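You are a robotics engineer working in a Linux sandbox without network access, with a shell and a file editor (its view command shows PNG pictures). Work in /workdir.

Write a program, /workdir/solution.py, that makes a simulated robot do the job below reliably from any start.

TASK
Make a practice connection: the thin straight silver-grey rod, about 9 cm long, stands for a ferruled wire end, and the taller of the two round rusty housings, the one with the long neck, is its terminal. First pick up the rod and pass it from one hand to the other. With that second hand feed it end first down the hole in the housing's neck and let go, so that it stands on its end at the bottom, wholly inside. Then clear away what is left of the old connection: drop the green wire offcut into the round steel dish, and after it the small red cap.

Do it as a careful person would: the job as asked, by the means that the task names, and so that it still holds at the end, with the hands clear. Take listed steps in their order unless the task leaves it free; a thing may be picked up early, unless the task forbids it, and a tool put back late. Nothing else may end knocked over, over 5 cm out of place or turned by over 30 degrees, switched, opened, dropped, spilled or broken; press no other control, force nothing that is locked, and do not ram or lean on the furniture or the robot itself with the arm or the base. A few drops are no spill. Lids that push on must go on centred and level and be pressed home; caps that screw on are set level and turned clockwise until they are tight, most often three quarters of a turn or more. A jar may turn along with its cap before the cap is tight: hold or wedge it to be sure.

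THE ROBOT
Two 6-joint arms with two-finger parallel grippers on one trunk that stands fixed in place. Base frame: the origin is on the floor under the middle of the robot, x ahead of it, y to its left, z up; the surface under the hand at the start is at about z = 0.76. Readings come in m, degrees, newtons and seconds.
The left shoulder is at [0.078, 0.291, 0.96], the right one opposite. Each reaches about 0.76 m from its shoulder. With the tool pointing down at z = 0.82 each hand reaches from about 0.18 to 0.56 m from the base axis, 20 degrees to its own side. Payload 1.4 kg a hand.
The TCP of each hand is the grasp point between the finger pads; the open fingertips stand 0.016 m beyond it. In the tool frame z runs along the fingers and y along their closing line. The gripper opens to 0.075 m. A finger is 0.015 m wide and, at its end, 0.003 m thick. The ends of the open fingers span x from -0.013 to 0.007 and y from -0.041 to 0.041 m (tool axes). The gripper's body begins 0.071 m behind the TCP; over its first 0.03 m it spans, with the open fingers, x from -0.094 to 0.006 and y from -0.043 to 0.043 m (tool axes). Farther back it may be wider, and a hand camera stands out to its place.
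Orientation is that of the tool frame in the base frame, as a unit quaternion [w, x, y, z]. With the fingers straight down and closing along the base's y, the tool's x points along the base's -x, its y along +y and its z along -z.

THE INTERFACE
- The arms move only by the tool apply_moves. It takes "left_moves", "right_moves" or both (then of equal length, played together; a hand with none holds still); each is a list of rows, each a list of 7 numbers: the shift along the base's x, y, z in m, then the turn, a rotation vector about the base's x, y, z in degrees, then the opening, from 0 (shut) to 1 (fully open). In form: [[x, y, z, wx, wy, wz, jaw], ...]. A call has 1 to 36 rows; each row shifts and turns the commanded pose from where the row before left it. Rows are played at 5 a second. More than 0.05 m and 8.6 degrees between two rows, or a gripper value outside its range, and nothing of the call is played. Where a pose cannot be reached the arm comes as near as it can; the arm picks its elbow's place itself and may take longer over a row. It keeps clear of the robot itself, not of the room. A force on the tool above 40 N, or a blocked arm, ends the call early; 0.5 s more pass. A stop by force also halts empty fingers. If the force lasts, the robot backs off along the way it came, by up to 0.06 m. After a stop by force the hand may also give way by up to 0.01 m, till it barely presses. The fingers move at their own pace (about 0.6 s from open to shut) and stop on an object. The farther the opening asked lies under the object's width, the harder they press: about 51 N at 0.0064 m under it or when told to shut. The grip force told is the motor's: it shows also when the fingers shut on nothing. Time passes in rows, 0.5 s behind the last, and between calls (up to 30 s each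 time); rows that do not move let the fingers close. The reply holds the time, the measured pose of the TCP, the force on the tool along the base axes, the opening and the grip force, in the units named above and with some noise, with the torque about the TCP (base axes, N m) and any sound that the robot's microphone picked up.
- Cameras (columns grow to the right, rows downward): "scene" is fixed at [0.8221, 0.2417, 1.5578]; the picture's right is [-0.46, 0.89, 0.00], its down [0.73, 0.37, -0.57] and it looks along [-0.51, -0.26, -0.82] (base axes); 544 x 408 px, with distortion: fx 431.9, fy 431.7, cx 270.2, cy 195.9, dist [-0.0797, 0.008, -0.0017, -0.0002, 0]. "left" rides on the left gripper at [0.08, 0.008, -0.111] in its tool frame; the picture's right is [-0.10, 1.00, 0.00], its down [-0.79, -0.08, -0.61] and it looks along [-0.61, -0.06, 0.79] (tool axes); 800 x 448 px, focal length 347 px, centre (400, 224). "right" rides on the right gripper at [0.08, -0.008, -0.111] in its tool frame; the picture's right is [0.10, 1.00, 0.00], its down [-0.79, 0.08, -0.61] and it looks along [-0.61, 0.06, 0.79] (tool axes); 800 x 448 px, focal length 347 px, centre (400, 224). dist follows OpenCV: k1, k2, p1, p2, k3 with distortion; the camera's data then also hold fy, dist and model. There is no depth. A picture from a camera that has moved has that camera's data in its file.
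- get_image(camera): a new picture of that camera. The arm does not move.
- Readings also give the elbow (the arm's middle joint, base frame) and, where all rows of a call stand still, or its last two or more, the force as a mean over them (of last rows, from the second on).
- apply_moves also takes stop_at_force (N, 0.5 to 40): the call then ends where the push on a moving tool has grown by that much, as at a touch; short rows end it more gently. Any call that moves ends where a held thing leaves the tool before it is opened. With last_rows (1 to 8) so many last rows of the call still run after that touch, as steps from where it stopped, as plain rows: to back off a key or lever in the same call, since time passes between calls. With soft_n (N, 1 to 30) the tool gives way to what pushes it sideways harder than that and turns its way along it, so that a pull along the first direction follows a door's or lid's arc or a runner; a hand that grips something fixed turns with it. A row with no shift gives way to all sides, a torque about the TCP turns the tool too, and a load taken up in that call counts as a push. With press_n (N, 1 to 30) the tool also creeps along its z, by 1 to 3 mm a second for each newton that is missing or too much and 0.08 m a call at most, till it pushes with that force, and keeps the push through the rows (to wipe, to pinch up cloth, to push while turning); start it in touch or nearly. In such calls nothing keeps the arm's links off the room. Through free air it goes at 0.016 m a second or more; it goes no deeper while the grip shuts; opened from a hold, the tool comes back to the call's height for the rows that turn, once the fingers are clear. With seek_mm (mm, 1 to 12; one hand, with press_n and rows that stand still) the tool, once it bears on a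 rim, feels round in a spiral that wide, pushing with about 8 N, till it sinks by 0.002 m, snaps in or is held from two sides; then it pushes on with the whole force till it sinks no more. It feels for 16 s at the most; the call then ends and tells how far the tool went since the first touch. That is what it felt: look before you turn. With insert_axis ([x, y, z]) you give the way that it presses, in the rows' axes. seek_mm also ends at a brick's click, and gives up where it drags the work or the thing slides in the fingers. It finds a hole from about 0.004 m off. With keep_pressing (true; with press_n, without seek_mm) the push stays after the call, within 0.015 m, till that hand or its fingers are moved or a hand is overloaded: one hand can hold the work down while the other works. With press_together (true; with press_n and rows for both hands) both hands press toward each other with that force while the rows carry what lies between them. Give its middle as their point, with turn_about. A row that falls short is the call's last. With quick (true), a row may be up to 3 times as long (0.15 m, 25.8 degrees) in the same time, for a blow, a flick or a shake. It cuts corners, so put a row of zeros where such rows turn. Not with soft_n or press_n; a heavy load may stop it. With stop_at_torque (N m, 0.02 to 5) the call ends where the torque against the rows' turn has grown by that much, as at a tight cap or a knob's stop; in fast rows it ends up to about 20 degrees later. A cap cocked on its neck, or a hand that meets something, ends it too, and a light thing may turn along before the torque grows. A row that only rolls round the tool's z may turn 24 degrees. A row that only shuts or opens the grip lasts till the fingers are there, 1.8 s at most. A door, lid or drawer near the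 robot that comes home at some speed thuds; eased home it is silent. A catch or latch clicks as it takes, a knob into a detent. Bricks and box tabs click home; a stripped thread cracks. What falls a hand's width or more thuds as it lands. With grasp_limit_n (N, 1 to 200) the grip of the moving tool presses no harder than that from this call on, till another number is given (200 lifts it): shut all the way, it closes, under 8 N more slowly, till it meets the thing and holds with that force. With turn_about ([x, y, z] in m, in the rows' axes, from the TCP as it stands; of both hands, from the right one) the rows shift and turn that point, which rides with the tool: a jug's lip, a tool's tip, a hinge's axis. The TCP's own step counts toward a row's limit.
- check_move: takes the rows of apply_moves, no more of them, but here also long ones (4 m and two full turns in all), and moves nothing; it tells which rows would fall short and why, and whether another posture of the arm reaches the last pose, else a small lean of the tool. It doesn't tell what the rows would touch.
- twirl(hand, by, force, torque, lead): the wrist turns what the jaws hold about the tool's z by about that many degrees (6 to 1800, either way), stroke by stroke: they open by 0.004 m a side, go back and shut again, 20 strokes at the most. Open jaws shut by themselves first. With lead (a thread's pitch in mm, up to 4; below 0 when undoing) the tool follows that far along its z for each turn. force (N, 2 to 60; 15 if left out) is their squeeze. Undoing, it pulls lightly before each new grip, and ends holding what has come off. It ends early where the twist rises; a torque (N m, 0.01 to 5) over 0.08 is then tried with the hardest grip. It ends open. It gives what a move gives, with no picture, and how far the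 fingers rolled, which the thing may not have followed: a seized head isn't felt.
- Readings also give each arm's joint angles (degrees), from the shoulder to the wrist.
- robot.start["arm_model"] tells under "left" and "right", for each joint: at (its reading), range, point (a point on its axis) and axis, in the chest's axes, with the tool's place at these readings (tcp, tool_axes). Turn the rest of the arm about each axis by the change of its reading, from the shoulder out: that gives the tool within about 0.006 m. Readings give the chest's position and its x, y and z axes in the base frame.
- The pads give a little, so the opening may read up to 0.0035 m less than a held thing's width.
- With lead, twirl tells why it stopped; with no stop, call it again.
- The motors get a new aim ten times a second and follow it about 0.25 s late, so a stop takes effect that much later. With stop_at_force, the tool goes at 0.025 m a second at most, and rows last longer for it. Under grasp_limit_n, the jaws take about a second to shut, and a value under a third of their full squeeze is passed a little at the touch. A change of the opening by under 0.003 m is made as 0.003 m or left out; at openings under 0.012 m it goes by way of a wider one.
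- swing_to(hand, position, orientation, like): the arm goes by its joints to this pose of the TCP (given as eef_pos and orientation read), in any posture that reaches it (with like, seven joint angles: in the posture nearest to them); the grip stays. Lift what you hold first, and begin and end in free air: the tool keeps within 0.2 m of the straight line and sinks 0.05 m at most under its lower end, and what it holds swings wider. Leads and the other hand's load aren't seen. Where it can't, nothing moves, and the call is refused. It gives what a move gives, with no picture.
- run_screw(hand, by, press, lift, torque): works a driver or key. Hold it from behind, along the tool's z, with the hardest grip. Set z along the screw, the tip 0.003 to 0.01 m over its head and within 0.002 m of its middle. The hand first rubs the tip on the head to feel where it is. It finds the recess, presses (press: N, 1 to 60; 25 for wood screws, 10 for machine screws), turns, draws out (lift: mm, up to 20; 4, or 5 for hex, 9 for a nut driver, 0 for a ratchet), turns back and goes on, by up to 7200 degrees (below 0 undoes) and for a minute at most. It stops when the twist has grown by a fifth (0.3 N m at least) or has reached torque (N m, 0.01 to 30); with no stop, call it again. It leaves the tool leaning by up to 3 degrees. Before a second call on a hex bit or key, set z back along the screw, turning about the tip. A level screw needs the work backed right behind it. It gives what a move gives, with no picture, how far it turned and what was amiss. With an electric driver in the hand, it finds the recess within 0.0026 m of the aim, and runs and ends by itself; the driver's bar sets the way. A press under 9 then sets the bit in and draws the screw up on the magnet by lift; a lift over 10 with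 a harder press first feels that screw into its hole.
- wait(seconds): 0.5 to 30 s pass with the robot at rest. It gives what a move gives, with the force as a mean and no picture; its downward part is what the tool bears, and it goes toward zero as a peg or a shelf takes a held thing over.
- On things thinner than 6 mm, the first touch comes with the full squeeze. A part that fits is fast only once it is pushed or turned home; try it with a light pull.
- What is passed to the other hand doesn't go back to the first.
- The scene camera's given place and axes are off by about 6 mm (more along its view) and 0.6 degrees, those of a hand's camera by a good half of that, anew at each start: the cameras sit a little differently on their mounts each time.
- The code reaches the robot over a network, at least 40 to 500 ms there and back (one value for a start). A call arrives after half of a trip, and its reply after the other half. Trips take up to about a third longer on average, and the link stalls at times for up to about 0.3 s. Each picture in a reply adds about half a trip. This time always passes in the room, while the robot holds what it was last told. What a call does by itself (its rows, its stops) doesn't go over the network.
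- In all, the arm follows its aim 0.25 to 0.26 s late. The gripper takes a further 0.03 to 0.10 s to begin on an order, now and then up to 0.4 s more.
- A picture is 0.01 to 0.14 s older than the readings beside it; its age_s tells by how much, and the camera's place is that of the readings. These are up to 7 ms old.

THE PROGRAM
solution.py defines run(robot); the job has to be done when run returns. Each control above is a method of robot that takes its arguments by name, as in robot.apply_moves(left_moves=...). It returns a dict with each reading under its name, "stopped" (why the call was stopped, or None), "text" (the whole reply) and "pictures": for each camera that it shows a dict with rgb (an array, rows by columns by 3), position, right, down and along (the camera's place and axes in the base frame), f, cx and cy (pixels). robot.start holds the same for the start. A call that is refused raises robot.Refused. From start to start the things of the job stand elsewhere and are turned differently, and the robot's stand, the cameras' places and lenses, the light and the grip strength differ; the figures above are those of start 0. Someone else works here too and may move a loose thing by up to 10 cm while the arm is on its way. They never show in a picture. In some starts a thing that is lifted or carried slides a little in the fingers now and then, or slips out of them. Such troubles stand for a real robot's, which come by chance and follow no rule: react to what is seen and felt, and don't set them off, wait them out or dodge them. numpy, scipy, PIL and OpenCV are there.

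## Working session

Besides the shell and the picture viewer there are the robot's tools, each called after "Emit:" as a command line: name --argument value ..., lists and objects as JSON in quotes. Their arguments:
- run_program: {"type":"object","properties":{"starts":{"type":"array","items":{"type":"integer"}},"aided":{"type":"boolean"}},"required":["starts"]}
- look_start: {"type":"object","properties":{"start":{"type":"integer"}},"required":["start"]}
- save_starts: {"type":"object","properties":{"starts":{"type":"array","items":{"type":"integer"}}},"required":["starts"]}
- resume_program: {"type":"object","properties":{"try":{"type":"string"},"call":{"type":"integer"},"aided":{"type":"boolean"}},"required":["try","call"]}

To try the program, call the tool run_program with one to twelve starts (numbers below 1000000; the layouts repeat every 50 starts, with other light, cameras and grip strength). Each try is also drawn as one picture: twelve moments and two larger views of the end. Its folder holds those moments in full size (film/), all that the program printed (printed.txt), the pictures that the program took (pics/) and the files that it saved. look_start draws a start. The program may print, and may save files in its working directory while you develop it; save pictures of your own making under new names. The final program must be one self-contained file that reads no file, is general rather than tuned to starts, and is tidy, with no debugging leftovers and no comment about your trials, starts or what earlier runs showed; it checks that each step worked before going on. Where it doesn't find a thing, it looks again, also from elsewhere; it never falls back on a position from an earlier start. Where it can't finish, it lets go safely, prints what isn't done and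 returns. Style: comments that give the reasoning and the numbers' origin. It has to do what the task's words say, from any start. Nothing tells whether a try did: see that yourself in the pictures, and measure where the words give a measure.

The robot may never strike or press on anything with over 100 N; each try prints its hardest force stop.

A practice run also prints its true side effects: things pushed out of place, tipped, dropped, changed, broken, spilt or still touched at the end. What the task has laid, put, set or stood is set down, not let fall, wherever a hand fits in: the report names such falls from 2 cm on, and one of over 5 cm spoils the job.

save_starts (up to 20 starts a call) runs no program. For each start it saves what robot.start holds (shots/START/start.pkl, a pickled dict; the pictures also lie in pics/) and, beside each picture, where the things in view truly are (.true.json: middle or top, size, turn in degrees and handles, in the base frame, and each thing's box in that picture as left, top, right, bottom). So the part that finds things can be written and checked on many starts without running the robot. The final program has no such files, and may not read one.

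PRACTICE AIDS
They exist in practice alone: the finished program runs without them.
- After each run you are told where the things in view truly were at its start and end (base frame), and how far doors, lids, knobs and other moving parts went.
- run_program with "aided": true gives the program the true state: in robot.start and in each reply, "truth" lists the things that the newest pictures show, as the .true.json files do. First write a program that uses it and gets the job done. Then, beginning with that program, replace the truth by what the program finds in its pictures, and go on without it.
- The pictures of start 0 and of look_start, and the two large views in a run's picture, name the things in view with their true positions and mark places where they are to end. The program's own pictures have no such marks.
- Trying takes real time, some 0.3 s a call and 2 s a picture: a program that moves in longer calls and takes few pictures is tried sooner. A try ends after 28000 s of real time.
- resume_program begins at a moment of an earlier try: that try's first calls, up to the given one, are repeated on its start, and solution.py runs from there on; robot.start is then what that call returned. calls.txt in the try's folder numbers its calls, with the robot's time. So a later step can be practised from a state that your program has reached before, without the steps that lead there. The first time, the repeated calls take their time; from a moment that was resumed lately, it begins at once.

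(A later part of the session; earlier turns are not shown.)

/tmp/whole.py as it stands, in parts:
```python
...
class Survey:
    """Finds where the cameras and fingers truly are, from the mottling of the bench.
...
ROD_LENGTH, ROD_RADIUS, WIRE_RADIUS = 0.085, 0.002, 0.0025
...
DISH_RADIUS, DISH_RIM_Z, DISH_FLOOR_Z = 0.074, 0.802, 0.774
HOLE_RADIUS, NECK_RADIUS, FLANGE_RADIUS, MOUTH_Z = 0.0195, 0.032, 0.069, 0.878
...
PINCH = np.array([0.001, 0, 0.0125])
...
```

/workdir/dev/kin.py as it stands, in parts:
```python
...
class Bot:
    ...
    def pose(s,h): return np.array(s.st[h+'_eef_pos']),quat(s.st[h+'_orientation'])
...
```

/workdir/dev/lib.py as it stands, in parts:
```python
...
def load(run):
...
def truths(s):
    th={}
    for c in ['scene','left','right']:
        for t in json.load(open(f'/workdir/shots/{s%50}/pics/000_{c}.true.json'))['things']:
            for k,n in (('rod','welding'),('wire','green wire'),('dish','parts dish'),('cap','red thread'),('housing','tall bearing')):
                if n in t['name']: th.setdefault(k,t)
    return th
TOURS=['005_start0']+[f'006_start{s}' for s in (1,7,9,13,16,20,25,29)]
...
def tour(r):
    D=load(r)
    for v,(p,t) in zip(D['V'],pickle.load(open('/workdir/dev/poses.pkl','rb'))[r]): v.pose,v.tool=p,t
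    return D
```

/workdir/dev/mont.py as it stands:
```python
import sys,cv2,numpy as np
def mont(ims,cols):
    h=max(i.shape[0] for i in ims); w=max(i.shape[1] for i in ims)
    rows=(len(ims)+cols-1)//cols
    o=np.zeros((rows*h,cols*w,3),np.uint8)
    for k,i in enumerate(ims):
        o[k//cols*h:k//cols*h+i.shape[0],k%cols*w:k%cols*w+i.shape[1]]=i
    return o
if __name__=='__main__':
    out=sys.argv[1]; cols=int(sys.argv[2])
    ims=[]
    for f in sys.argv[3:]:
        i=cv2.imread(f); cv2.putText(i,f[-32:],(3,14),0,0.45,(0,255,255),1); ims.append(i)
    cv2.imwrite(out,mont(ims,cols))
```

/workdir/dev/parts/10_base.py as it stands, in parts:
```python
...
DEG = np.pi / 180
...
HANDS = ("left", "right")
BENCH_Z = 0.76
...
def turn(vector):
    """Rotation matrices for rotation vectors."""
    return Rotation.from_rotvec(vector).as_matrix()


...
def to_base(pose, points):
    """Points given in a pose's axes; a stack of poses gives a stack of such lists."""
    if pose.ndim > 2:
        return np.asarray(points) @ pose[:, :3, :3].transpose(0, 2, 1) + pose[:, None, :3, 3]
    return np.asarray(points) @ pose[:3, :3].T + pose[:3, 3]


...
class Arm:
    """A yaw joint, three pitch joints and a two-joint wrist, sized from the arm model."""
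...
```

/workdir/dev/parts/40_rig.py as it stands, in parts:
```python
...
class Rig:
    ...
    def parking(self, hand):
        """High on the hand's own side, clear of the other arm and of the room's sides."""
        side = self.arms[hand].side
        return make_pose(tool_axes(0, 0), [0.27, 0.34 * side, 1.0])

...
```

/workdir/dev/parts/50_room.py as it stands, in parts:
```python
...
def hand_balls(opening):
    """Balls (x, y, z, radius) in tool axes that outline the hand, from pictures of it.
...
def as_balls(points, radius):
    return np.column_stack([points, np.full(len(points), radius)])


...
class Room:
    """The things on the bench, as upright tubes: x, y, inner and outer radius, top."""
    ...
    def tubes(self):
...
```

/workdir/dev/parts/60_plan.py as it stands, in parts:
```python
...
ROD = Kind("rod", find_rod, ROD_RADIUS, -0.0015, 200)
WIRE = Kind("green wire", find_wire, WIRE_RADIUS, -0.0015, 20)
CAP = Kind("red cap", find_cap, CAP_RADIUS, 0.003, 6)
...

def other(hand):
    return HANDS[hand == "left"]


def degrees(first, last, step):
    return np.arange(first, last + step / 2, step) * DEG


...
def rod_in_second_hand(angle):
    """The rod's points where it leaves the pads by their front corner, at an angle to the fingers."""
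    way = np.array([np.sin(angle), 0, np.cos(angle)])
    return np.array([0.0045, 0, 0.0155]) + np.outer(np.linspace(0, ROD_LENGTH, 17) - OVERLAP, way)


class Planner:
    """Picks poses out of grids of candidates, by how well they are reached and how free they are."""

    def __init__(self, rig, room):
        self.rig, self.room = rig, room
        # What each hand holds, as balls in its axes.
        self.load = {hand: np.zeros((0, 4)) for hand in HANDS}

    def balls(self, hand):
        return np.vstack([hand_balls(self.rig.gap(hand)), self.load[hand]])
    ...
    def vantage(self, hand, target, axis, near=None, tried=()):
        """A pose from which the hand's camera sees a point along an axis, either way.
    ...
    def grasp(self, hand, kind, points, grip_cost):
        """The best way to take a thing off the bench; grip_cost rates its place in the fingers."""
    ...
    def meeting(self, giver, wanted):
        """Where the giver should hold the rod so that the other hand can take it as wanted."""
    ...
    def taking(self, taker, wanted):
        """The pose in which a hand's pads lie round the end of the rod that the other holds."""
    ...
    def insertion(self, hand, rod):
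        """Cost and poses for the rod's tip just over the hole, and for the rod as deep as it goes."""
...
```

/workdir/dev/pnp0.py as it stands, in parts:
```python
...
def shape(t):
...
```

```bash
cd /workdir; sed -i 's/def other(hand)/def other_hand(hand)/; s/\bother(hand)/other_hand(hand)/g; s/\bother(giver)/other_hand(giver)/g; s/\bother(taker)/other_hand(taker)/g' dev/parts/60_plan.py
python3 - <<'E'
p='/workdir/dev/parts/60_plan.py'; s=open(p).read()
s=s.replace('''class Planner:
''','''def longer_end_last(rods):
    """The rods' points, in tool axes, from the end nearer the pads to the one that sticks out."""
    reach = np.linalg.norm(rods[..., [0, -1], :] - PINCH, axis=-1)
    return np.where((reach[..., 0] > reach[..., 1])[..., None, None], rods[..., ::-1, :], rods)


def cost_for_passing(rods):
    """About 5 cm should stick out, best on the camera's side, and not back toward the hand."""
    x, _, z = (longer_end_last(rods)[:, -1] - PINCH).T
    return ((np.hypot(x, z) - 0.053) / 0.012) ** 2 + (np.minimum(z, 0) / 0.012) ** 2 + 0.5 * (x < 0)


def cost_for_feeding(rods):
    """Nearly all of it should stick out, ahead of the fingers and on the camera's side."""
    x, _, z = (longer_end_last(rods)[:, -1] - PINCH).T
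    return np.where((x > 0) & (z > 0.3 * x), ((np.hypot(x, z) - 0.075) / 0.006) ** 2, np.inf)


def cost_for_carrying(things):
    """A thing held by its middle does not tip."""
    return np.sum((things[:, things.shape[1] // 2] - PINCH) ** 2, -1) / 0.018 ** 2


class Planner:
''')
open(p,'w').write(s)
E
python3 -c "import matplotlib; print(matplotlib.__version__)"
cat > dev/fake.py <<'E'
import sys,time; sys.path.insert(0,'/workdir/dev')
from lib import *
import copy
class FakeRig(Rig):
    def __init__(s,start):
        s.arms={h:Arm(h,start) for h in HANDS}; s.survey=Survey(s.arms)
        s.tools={h:s.parking(h) for h in HANDS}; s.gaps=dict.fromkeys(HANDS,.075)
    def tool(s,h): return s.tools[h]
    def gap(s,h): return s.gaps[h]
if not os.path.exists('/tmp/room0.pkl'):
    D=tour(TOURS[0]); R=Room(D['V'][1:14]); pickle.dump(R.__dict__,open('/tmp/room0.pkl','wb'))
def fake(s,seed=None):
    T=truths(s); st=pickle.load(open(f'/workdir/shots/{s}/start.pkl','rb'))
    R=Room.__new__(Room); R.__dict__.update(pickle.load(open('/tmp/room0.pkl','rb')))
    m=np.array([*T['housing']['centre'][:2],MOUTH_Z]); R.clutter=R.clutter+np.append((m-R.mouth)[:2],[0,0,0]); R.mouth=m; R.far=m[0]+.12
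    R.dish=np.array([*T['dish']['centre'][:2],DISH_RIM_Z]); R.cap=np.array(T['cap']['centre'])
    rig=FakeRig(st)
    a=np.radians(T['rod']['yaw']); rod=np.array(T['rod']['centre'])+np.outer(np.linspace(-.5,.5,17)*ROD_LENGTH,[np.cos(a),np.sin(a),0])
    a=np.radians(T['wire']['yaw']+90); u=np.linspace(-.5,.5,17); wire=np.array(T['wire']['centre'])+np.outer(u*.08,[np.cos(a),np.sin(a),0])+np.outer((u**2*4-.5)*.018,[-np.sin(a),np.cos(a),0])
    return rig,R,Planner(rig,R),rod,wire
def desc(rig,h,pose):
    q,m=rig.arms[h].reach(pose); e=Rotation.from_matrix(pose[:3,:3]@turn([0,np.pi,0])).as_euler('ZXY')/DEG
    return f"p{pose[:3,3].round(3)} h{e[0]:.0f} s{e[1]:.0f} t{-e[2]:.0f} m{m/DEG:.0f}"
E
cat > dev/t_grasp.py <<'E'
from fake import *
for s in range(40):
    rig,R,P,rod,wire=fake(s); t=time.time()
    gs=[P.grasp(h,ROD,rod,cost_for_passing) for h in HANDS]; g=min(gs,key=lambda g:g.cost)
    print(s,'rod',g.hand,'%.1f'%g.cost,desc(rig,g.hand,g.pose),'o%.0f'%(g.opening*1e3),'tip',((longer_end_last(g.load)[-1]-PINCH)*1e3).round(),end=' || ')
    gs=[P.grasp(h,WIRE,wire,cost_for_carrying) for h in HANDS]; g=min(gs,key=lambda g:g.cost)
    print('wire',g.hand,'%.1f'%g.cost,desc(rig,g.hand,g.pose),'o%.0f'%(g.opening*1e3),end=' || ')
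    c=R.cap; R.cap=None
    gs=[P.grasp(h,CAP,c[None],cost_for_carrying) for h in HANDS]
    print('cap',np.round([g.cost for g in gs],1),'%.1fs'%(time.time()-t))
E
cd dev; python3 t_grasp.py
```

```text
0 rod right 0.0 p[ 0.428 -0.198  0.774] h68 s0 t0 m45 o24 tip [53. -0.  1.] || wire left 0.4 p[0.565 0.198 0.775] h3 s0 t15 m27 o25 || cap [0. 0.] 0.4s
1 rod left 0.0 p[ 0.375 -0.086  0.774] h54 s0 t0 m18 o24 tip [53. -0.  1.] || wire left 1.5 p[0.611 0.151 0.775] h97 s-5 t-20 m14 o25 || cap [0.4 0. ] 0.4s
2 rod right 0.0 p[ 0.338 -0.123  0.774] h76 s0 t0 m51 o24 tip [53.  0.  1.] || wire left 0.7 p[0.565 0.111 0.775] h-63 s0 t20 m19 o25 || cap [1.4 0. ] 0.4s
3 rod right 0.0 p[ 0.508 -0.236  0.774] h43 s0 t0 m29 o24 tip [53.  0.  1.] || wire left 0.4 p[0.56  0.174 0.775] h19 s0 t15 m26 o25 || cap [0.9 0. ] 0.5s
4 rod right 0.0 p[ 0.369 -0.183  0.774] h33 s-0 t0 m50 o24 tip [53.  0.  1.] || wire left 0.2 p[0.555 0.179 0.775] h-14 s0 t10 m17 o25 || cap [0. 0.] 0.4s
5 rod right 2.2 p[ 0.592 -0.108  0.775] h-91 s5 t-15 m14 o24 tip [46. -0. 15.] || wire left 0.2 p[0.565 0.182 0.774] h94 s0 t-10 m19 o25 || cap [0. 0.] 0.4s
6 rod left 0.0 p[ 0.4   -0.076  0.774] h-137 s0 t0 m19 o24 tip [53. -0.  1.] || wire left 1.6 p[0.588 0.091 0.775] h92 s-5 t-15 m12 o30 || cap [2. 0.] 0.4s
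7 rod right 0.0 p[ 0.45  -0.164  0.774] h-38 s0 t0 m40 o24 tip [53. -0.  1.] || wire left 0.0 p[0.537 0.23  0.775] h4 s0 t5 m22 o25 || cap [0. 0.] 0.4s
8 rod right 0.0 p[ 0.389 -0.135  0.774] h-43 s0 t0 m48 o24 tip [53. -0.  1.] || wire left 0.8 p[0.6   0.209 0.775] h104 s-0 t-15 m13 o25 || cap [0. 0.] 0.4s
9 rod right 0.0 p[ 0.458 -0.212  0.774] h26 s0 t0 m38 o24 tip [53. -0.  1.] || wire left 0.8 p[0.583 0.178 0.774] h-113 s5 t0 m18 o25 || cap [0. 0.] 0.4s
10 rod right 0.0 p[ 0.487 -0.149  0.774] h-30 s0 t0 m31 o24 tip [53. -0.  1.] || wire left 0.0 p[0.492 0.242 0.774] h-73 s0 t0 m37 o25 || cap [0. 0.] 0.5s
11 rod right 0.0 p[ 0.419 -0.195  0.774] h-30 s0 t0 m45 o24 tip [53. -0.  1.] || wire left 8.7 p[0.642 0.153 0.775] h101 s-10 t-25 m11 o30 || cap [0.3 0. ] 0.4s
12 rod right 0.0 p[ 0.493 -0.204  0.774] h84 s0 t0 m36 o24 tip [53. -0.  1.] || wire left 0.0 p[0.509 0.177 0.774] h52 s-0 t0 m31 o25 || cap [0. 0.] 0.5s
13 rod right 0.0 p[ 0.37  -0.262  0.774] h-49 s0 t0 m54 o24 tip [53. -0.  1.] || wire left 0.2 p[0.546 0.096 0.774] h86 s0 t-5 m16 o25 || cap [0. 0.] 0.4s
14 rod right 0.0 p[ 0.362 -0.144  0.774] h103 s0 t0 m49 o24 tip [53.  0.  1.] || wire left 0.4 p[0.557 0.145 0.775] h-40 s0 t15 m23 o25 || cap [0. 0.] 0.4s
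15 rod right 0.0 p[ 0.478 -0.202  0.774] h77 s0 t0 m38 o24 tip [53. -0.  1.] || wire left 0.0 p[0.516 0.249 0.774] h76 s0 t0 m35 o25 || cap [0. 0.] 0.5s
16 rod right 0.0 p[ 0.47  -0.284  0.774] h13 s0 t0 m37 o24 tip [53.  0.  1.] || wire left 0.0 p[0.466 0.1   0.774] h44 s0 t0 m34 o25 || cap [0.5 0. ] 0.4s
17 rod right 0.0 p[ 0.385 -0.261  0.774] h-2 s0 t0 m50 o24 tip [53. -0.  1.] || wire left 0.6 p[0.551 0.096 0.775] h-15 s0 t15 m16 o25 || cap [0.6 0. ] 0.4s
18 rod right 0.0 p[ 0.471 -0.16   0.774] h81 s0 t0 m37 o24 tip [53.  0.  1.] || wire left 4.6 p[0.665 0.242 0.775] h44 s-5 t40 m15 o30 || cap [0.8 0.1] 0.4s
19 rod right 0.0 p[ 0.387 -0.106  0.774] h26 s0 t0 m42 o24 tip [53. -0.  1.] || wire left 2.6 p[0.619 0.14  0.775] h101 s-5 t-20 m9 o30 || cap [0.4 0. ] 0.4s
20 rod right 0.0 p[ 0.459 -0.086  0.774] h24 s0 t0 m27 o24 tip [53.  0.  1.] || wire left 0.0 p[0.521 0.185 0.774] h67 s0 t0 m30 o25 || cap [0. 0.] 0.4s
21 rod right 0.0 p[ 0.455 -0.11   0.774] h90 s0 t0 m36 o24 tip [53. -0.  1.] || wire left 0.0 p[0.484 0.276 0.774] h12 s0 t0 m34 o25 || cap [0. 0.] 0.5s
22 rod right 0.0 p[ 0.457 -0.238  0.774] h-22 s0 t0 m40 o24 tip [53.  0.  1.] || wire left 0.4 p[0.562 0.182 0.775] h-28 s0 t15 m27 o25 || cap [0.2 0. ] 0.4s
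23 rod right 0.0 p[ 0.37  -0.191  0.774] h30 s0 t0 m50 o24 tip [53.  0.  1.] || wire left 2.1 p[0.606 0.098 0.775] h-9 s0 t30 m24 o25 || cap [1.4 0. ] 0.4s
24 rod right 0.3 p[ 0.413 -0.075  0.775] h47 s0 t5 m44 o24 tip [48.  0. -3.] || wire left 3.3 p[0.619 0.237 0.775] h-19 s0 t40 m53 o25 || cap [0. 0.] 0.4s
25 rod right 0.5 p[ 0.511 -0.077  0.775] h15 s0 t10 m22 o24 tip [53. -0. -7.] || wire left 0.0 p[0.481 0.302 0.774] h-70 s0 t0 m40 o25 || cap [0. 0.] 0.5s
26 rod right 0.0 p[ 0.445 -0.15   0.774] h38 s0 t0 m37 o24 tip [53.  0.  1.] || wire left 0.7 p[0.581 0.179 0.775] h21 s0 t20 m24 o25 || cap [0. 0.] 0.4s
27 rod right 0.0 p[ 0.439 -0.194  0.774] h55 s0 t0 m42 o24 tip [53. -0.  1.] || wire left 0.0 p[0.496 0.282 0.774] h-28 s0 t0 m32 o25 || cap [0. 0.] 0.5s
28 rod right 0.0 p[ 0.561 -0.194  0.774] h116 s0 t0 m19 o24 tip [53. -0.  1.] || wire left 1.5 p[0.648 0.281 0.775] h-2 s0 t30 m22 o25 || cap [0.4 0.1] 0.5s
29 rod right 0.6 p[ 0.531 -0.2    0.774] h-101 s0 t-10 m13 o24 tip [52. -0. 11.] || wire left 0.2 p[0.579 0.282 0.774] h107 s0 t0 m14 o25 || cap [0. 0.] 0.5s
30 rod right 0.0 p[ 0.406 -0.166  0.774] h-10 s0 t0 m45 o24 tip [53.  0.  1.] || wire left 0.9 p[0.596 0.25  0.774] h105 s0 t-10 m15 o30 || cap [0.  0.6] 0.4s
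31 rod right 0.0 p[ 0.425 -0.176  0.774] h94 s0 t0 m46 o24 tip [53. -0.  1.] || wire left 0.0 p[0.526 0.212 0.774] h37 s0 t0 m22 o25 || cap [0.1 0. ] 0.4s
32 rod right 0.1 p[ 0.489 -0.096  0.774] h78 s0 t0 m23 o24 tip [53. -0.  1.] || wire left 1.5 p[0.636 0.217 0.775] h-29 s0 t30 m22 o25 || cap [0. 0.] 0.5s
33 rod right 0.0 p[ 0.453 -0.238  0.774] h7 s0 t0 m40 o24 tip [53.  0.  1.] || wire left 1.9 p[0.599 0.139 0.775] h-28 s0 t30 m36 o25 || cap [0. 0.] 0.4s
34 rod right 0.0 p[ 0.435 -0.17   0.774] h-81 s0 t0 m24 o24 tip [53. -0.  1.] || wire left 1.5 p[0.586 0.136 0.775] h91 s-5 t-10 m17 o30 || cap [0.1 0. ] 0.4s
35 rod right 0.0 p[ 0.47  -0.22   0.774] h44 s-0 t0 m37 o24 tip [53. -0.  1.] || wire left 0.4 p[0.548 0.128 0.775] h-40 s0 t15 m25 o25 || cap [0. 0.] 0.4s
36 rod right 0.0 p[ 0.413 -0.177  0.774] h97 s0 t0 m47 o24 tip [53. -0.  1.] || wire left 1.3 p[0.591 0.132 0.776] h-16 s0 t25 m28 o25 || cap [0. 0.] 0.4s
37 rod right 0.0 p[ 0.374 -0.234  0.774] h36 s0 t0 m52 o24 tip [53. -0.  1.] || wire left 1.5 p[0.599 0.112 0.775] h93 s-5 t-20 m14 o25 || cap [1. 0.] 0.4s
38 rod right 0.0 p[ 0.498 -0.146  0.774] h-54 s-0 t0 m32 o24 tip [53.  0.  1.] || wire left 0.4 p[0.565 0.172 0.775] h5 s0 t15 m23 o25 || cap [0. 0.] 0.5s
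39 rod right 0.0 p[ 0.515 -0.151  0.774] h-72 s-0 t0 m31 o24 tip [53.  0.  1.] || wire left 1.7 p[0.604 0.137 0.775] h97 s-5 t-15 m11 o30 || cap [0.2 0. ] 0.5sTraceback (most recent call last):
  File "<string>", line 1, in <module>
    import matplotlib; print(matplotlib.__version__)
    ^^^^^^^^^^^^^^^^^
ModuleNotFoundError: No module named 'matplotlib'
```

```bash
cd /workdir/dev; cat > t_meet.py <<'E'
from fake import *
def draw(P,rig,items,name,centre):
    S=1500; ims=[]
    for ax,(i,j) in (('top',(1,0)),('front',(1,2)),('side',(0,2))):
        im=np.full((600,600,3),255,np.uint8)
        px=lambda p:(int(300+(p[i]-centre[i])*S*(-1 if i==1 else 1)),int(300-(p[j]-centre[j])*S))
        for cx,cy,_,o,top in P.room.tubes():
            if ax=='top': cv2.circle(im,px([cx,cy,0]),int(o*S),(150,150,150),1)
            elif o>.01: cv2.rectangle(im,px([cx-o,cy-o,BENCH_Z]),px([cx+o,cy+o,top]),(150,150,150),1)
        for pose,balls,col in items:
            for p,r in zip(to_base(pose,balls[:,:3]),balls[:,3]): cv2.circle(im,px(p),max(1,int(r*S)),col,1)
        ims.append(im)
    return np.hstack(ims)
ims=[]
for s in [0,1,2,5,7,9,18,25]:
    rig,R,P,rod,wire=fake(s); t=time.time()
    g=min([P.grasp(h,ROD,rod,cost_for_passing) for h in HANDS],key=lambda g:g.cost); taker=other_hand(g.hand)
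    P.load[g.hand]=as_balls(longer_end_last(g.load),ROD_RADIUS); rig.gaps[g.hand]=.004
    res=[(P.insertion(taker,rod_in_second_hand(a)),a) for a in degrees(20,65,5)]
    print(s,g.hand,'ins',np.round([r[0][0] for r in res],1),'%.1fs'%(time.time()-t))
    (c,above,deep),a=min(res,key=lambda r:r[0][0]); w=rod_in_second_hand(a)
    print('   angle',round(a/DEG),'above',desc(rig,taker,above),'deep',desc(rig,taker,deep),'fall %.0f'%(1e3*(to_base(deep,w[-1])[2]-BENCH_Z)))
    t=time.time(); c,G=P.meeting(g.hand,w); T=P.taker_pose
    print('   meet %.1f'%c,desc(rig,g.hand,G),'|',desc(rig,taker,T),'%.1fs'%(time.time()-t))
    rig.tools[g.hand]=G; c,T2=P.taking(taker,w); print('   take %.1f'%c,desc(rig,taker,T2))
    mid=to_base(G,P.load[g.hand][12,:3]); V=P.vantage(taker,mid,G[:3,1],T2); print('   vantage',desc(rig,taker,V),'angle %.0f'%np.degrees(np.arccos(abs(V[:3,:3]@SIGHT@G[:3,1]))))
    if s in(0,5): ims.append(draw(P,rig,[(G,P.balls(g.hand),(0,0,255)),(T2,hand_balls(.026),(255,0,0))],'',G[:3,3]+[0,0,.05]))
    if s==0: ims.append(draw(P,rig,[(deep,np.vstack([hand_balls(.009),as_balls(w,.002)]),(255,0,0))],'',R.mouth))
cv2.imwrite('../view/meet.png',np.vstack(ims))
E
python3 t_meet.py
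```

```text
Traceback (most recent call last):
  File "/workdir/dev/t_meet.py", line 19, in <module>
    res=[(P.insertion(taker,rod_in_second_hand(a)),a) for a in degrees(20,65,5)]
          ~~~~~~~~~~~^^^^^^^^^^^^^^^^^^^^^^^^^^^^^
  File "/tmp/whole.py", line 1263, in insertion
    above = pose_with(tool_axes(heading[:, None], tilt[:, None] + extra), rod[-1], mouth + 0.015 * UP)
                      ~~~~~~~~~^^^^^^^^^^^^^^^^^^^^^^^^^^^^^^^^^^^^^^^^^
  File "/tmp/whole.py", line 77, in tool_axes
    return Rotation.from_euler("ZXY", angles).as_matrix()
           ~~~~~~~~~~~~~~~~~~~^^^^^^^^^^^^^^^
  File "scipy/spatial/transform/_rotation.pyx", line 1428, in scipy.spatial.transform._rotation.Rotation.from_euler
  File "scipy/spatial/transform/_rotation.pyx", line 541, in scipy.spatial.transform._rotation._format_angles
ValueError: Expected `angles` to be at most 2-dimensional with width equal to number of axes specified, got (8855, 5, 3) for shape
```

```bash
cd /workdir/dev; python3 - <<'E'
p='/workdir/dev/parts/10_base.py'; s=open(p).read()
s=s.replace('''    return Rotation.from_euler("ZXY", angles).as_matrix()''','''    return Rotation.from_euler("ZXY", angles.reshape(-1, 3)).as_matrix().reshape(*angles.shape, 3)''')
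open(p,'w').write(s)
E
python3 t_meet.py
```

```text
0 right ins [8.1 6.3 5.5 5.4 5.7 5.9 6.5 7.1 7.5 7.9] 1.8s
   angle 35 above p[0.548 0.004 0.98 ] h-16 s0 t40 m17 deep p[0.56  0.    0.873] h-16 s0 t35 m24 fall 25
   meet 0.4 p[0.376 0.047 0.829] h-4 s14 t-16 m16 | p[0.318 0.054 0.834] h-165 s43 t-34 m16 0.3s
   take 0.2 p[0.318 0.054 0.834] h-165 s43 t-34 m16
   vantage p[0.305 0.105 0.889] h-135 s45 t20 m16 angle 20
1 left ins [8.2 6.3 5.5 5.4 5.7 5.9 6.5 7.1 7.5 7.9] 2.3s
   angle 35 above p[ 0.549 -0.007  0.98 ] h31 s0 t40 m21 deep p[ 0.56  -0.     0.873] h31 s0 t35 m26 fall 25
   meet 0.3 p[ 0.376 -0.047  0.829] h4 s-14 t-16 m16 | p[ 0.318 -0.054  0.834] h165 s-43 t-34 m16 0.3s
   take 0.2 p[ 0.318 -0.054  0.834] h165 s-43 t-34 m16
   vantage p[ 0.305 -0.105  0.889] h135 s-45 t20 m16 angle 20
2 right ins [ inf 10.4  6.9  6.   5.7  5.9  6.5  7.1  7.5  7.9] 1.7s
   angle 40 above p[ 0.551 -0.039  0.98 ] h-50 s0 t45 m16 deep p[ 0.56  -0.051  0.874] h-50 s0 t40 m19 fall 26
   meet 0.9 p[ 0.375 -0.107  0.827] h-8 s29 t-17 m36 | p[ 0.319 -0.095  0.835] h-165 s43 t-29 m25 0.2s
   take 0.1 p[ 0.319 -0.096  0.836] h-170 s34 t-32 m20
   vantage p[ 0.306 -0.045  0.889] h-150 s45 t10 m25 angle 10
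5 right ins [inf 8.3 6.4 5.7 5.7 5.9 6.5 7.1 7.5 7.9] 1.8s
   angle 35 above p[0.591 0.058 0.979] h-24 s0 t45 m27 deep p[0.61  0.05  0.873] h-24 s0 t35 m12 fall 25
   meet 0.9 p[0.373 0.04  0.827] h-15 s43 t-36 m30 | p[0.318 0.054 0.834] h-165 s43 t-34 m16 0.2s
   take 0.2 p[0.318 0.053 0.835] h-168 s38 t-36 m15
   vantage p[0.293 0.096 0.888] h-150 s45 t0 m15 angle 15
7 right ins [6.1 5.4 5.2 5.3 5.7 5.9 6.5 7.1 7.5 7.9] 1.9s
   angle 30 above p[0.549 0.052 0.981] h-12 s0 t35 m17 deep p[0.559 0.05  0.871] h-12 s0 t30 m27 fall 23
   meet 0.4 p[ 0.376 -0.053  0.829] h-4 s14 t-16 m25 | p[ 0.317 -0.048  0.834] h-172 s29 t-43 m18 0.3s
   take 0.2 p[ 0.317 -0.048  0.834] h-172 s29 t-43 m18
   vantage p[0.305 0.005 0.889] h-135 s45 t20 m30 angle 20
9 right ins [ inf  inf  inf 10.1  7.7  6.8  6.6  7.1  7.5  7.9] 1.5s
   angle 50 above p[ 0.6   -0.044  0.979] h-32 s0 t52 m12 deep p[ 0.61  -0.05   0.877] h-32 s0 t47 m13 fall 30
   meet 1.0 p[ 0.375 -0.007  0.867] h-8 s29 t-17 m32 | p[0.32  0.006 0.876] h-165 s43 t-19 m15 0.2s
   take 0.1 p[0.32  0.006 0.877] h-168 s38 t-21 m13
   vantage p[0.306 0.055 0.929] h-150 s45 t10 m13 angle 10
18 right ins [inf inf 8.8 6.8 6.1 5.9 6.5 7.1 7.5 7.9] 1.7s
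   angle 45 above p[0.601 0.005 0.98 ] h-29 s0 t47 m12 deep p[ 0.61  -0.     0.876] h-29 s0 t42 m17 fall 29
   meet 0.3 p[ 0.375 -0.007  0.827] h-8 s29 t-17 m39 | p[0.319 0.006 0.836] h-165 s43 t-24 m18 0.2s
   take 0.1 p[0.319 0.005 0.836] h-168 s38 t-26 m15
   vantage p[0.306 0.055 0.889] h-150 s45 t10 m13 angle 10
25 right ins [6.1 5.4 5.2 5.3 5.7 5.9 6.5 7.1 7.5 7.9] 1.9s
   angle 30 above p[0.549 0.052 0.981] h-12 s0 t35 m17 deep p[0.559 0.05  0.871] h-12 s0 t30 m27 fall 23
   meet 0.9 p[ 0.373 -0.06   0.826] h-15 s43 t-11 m46 | p[ 0.317 -0.047  0.834] h-165 s43 t-39 m25 0.2s
   take 0.4 p[ 0.317 -0.047  0.833] h-163 s48 t-37 m28
   vantage p[ 0.292 -0.001  0.885] h-165 s45 t-10 m16 angle 14
```

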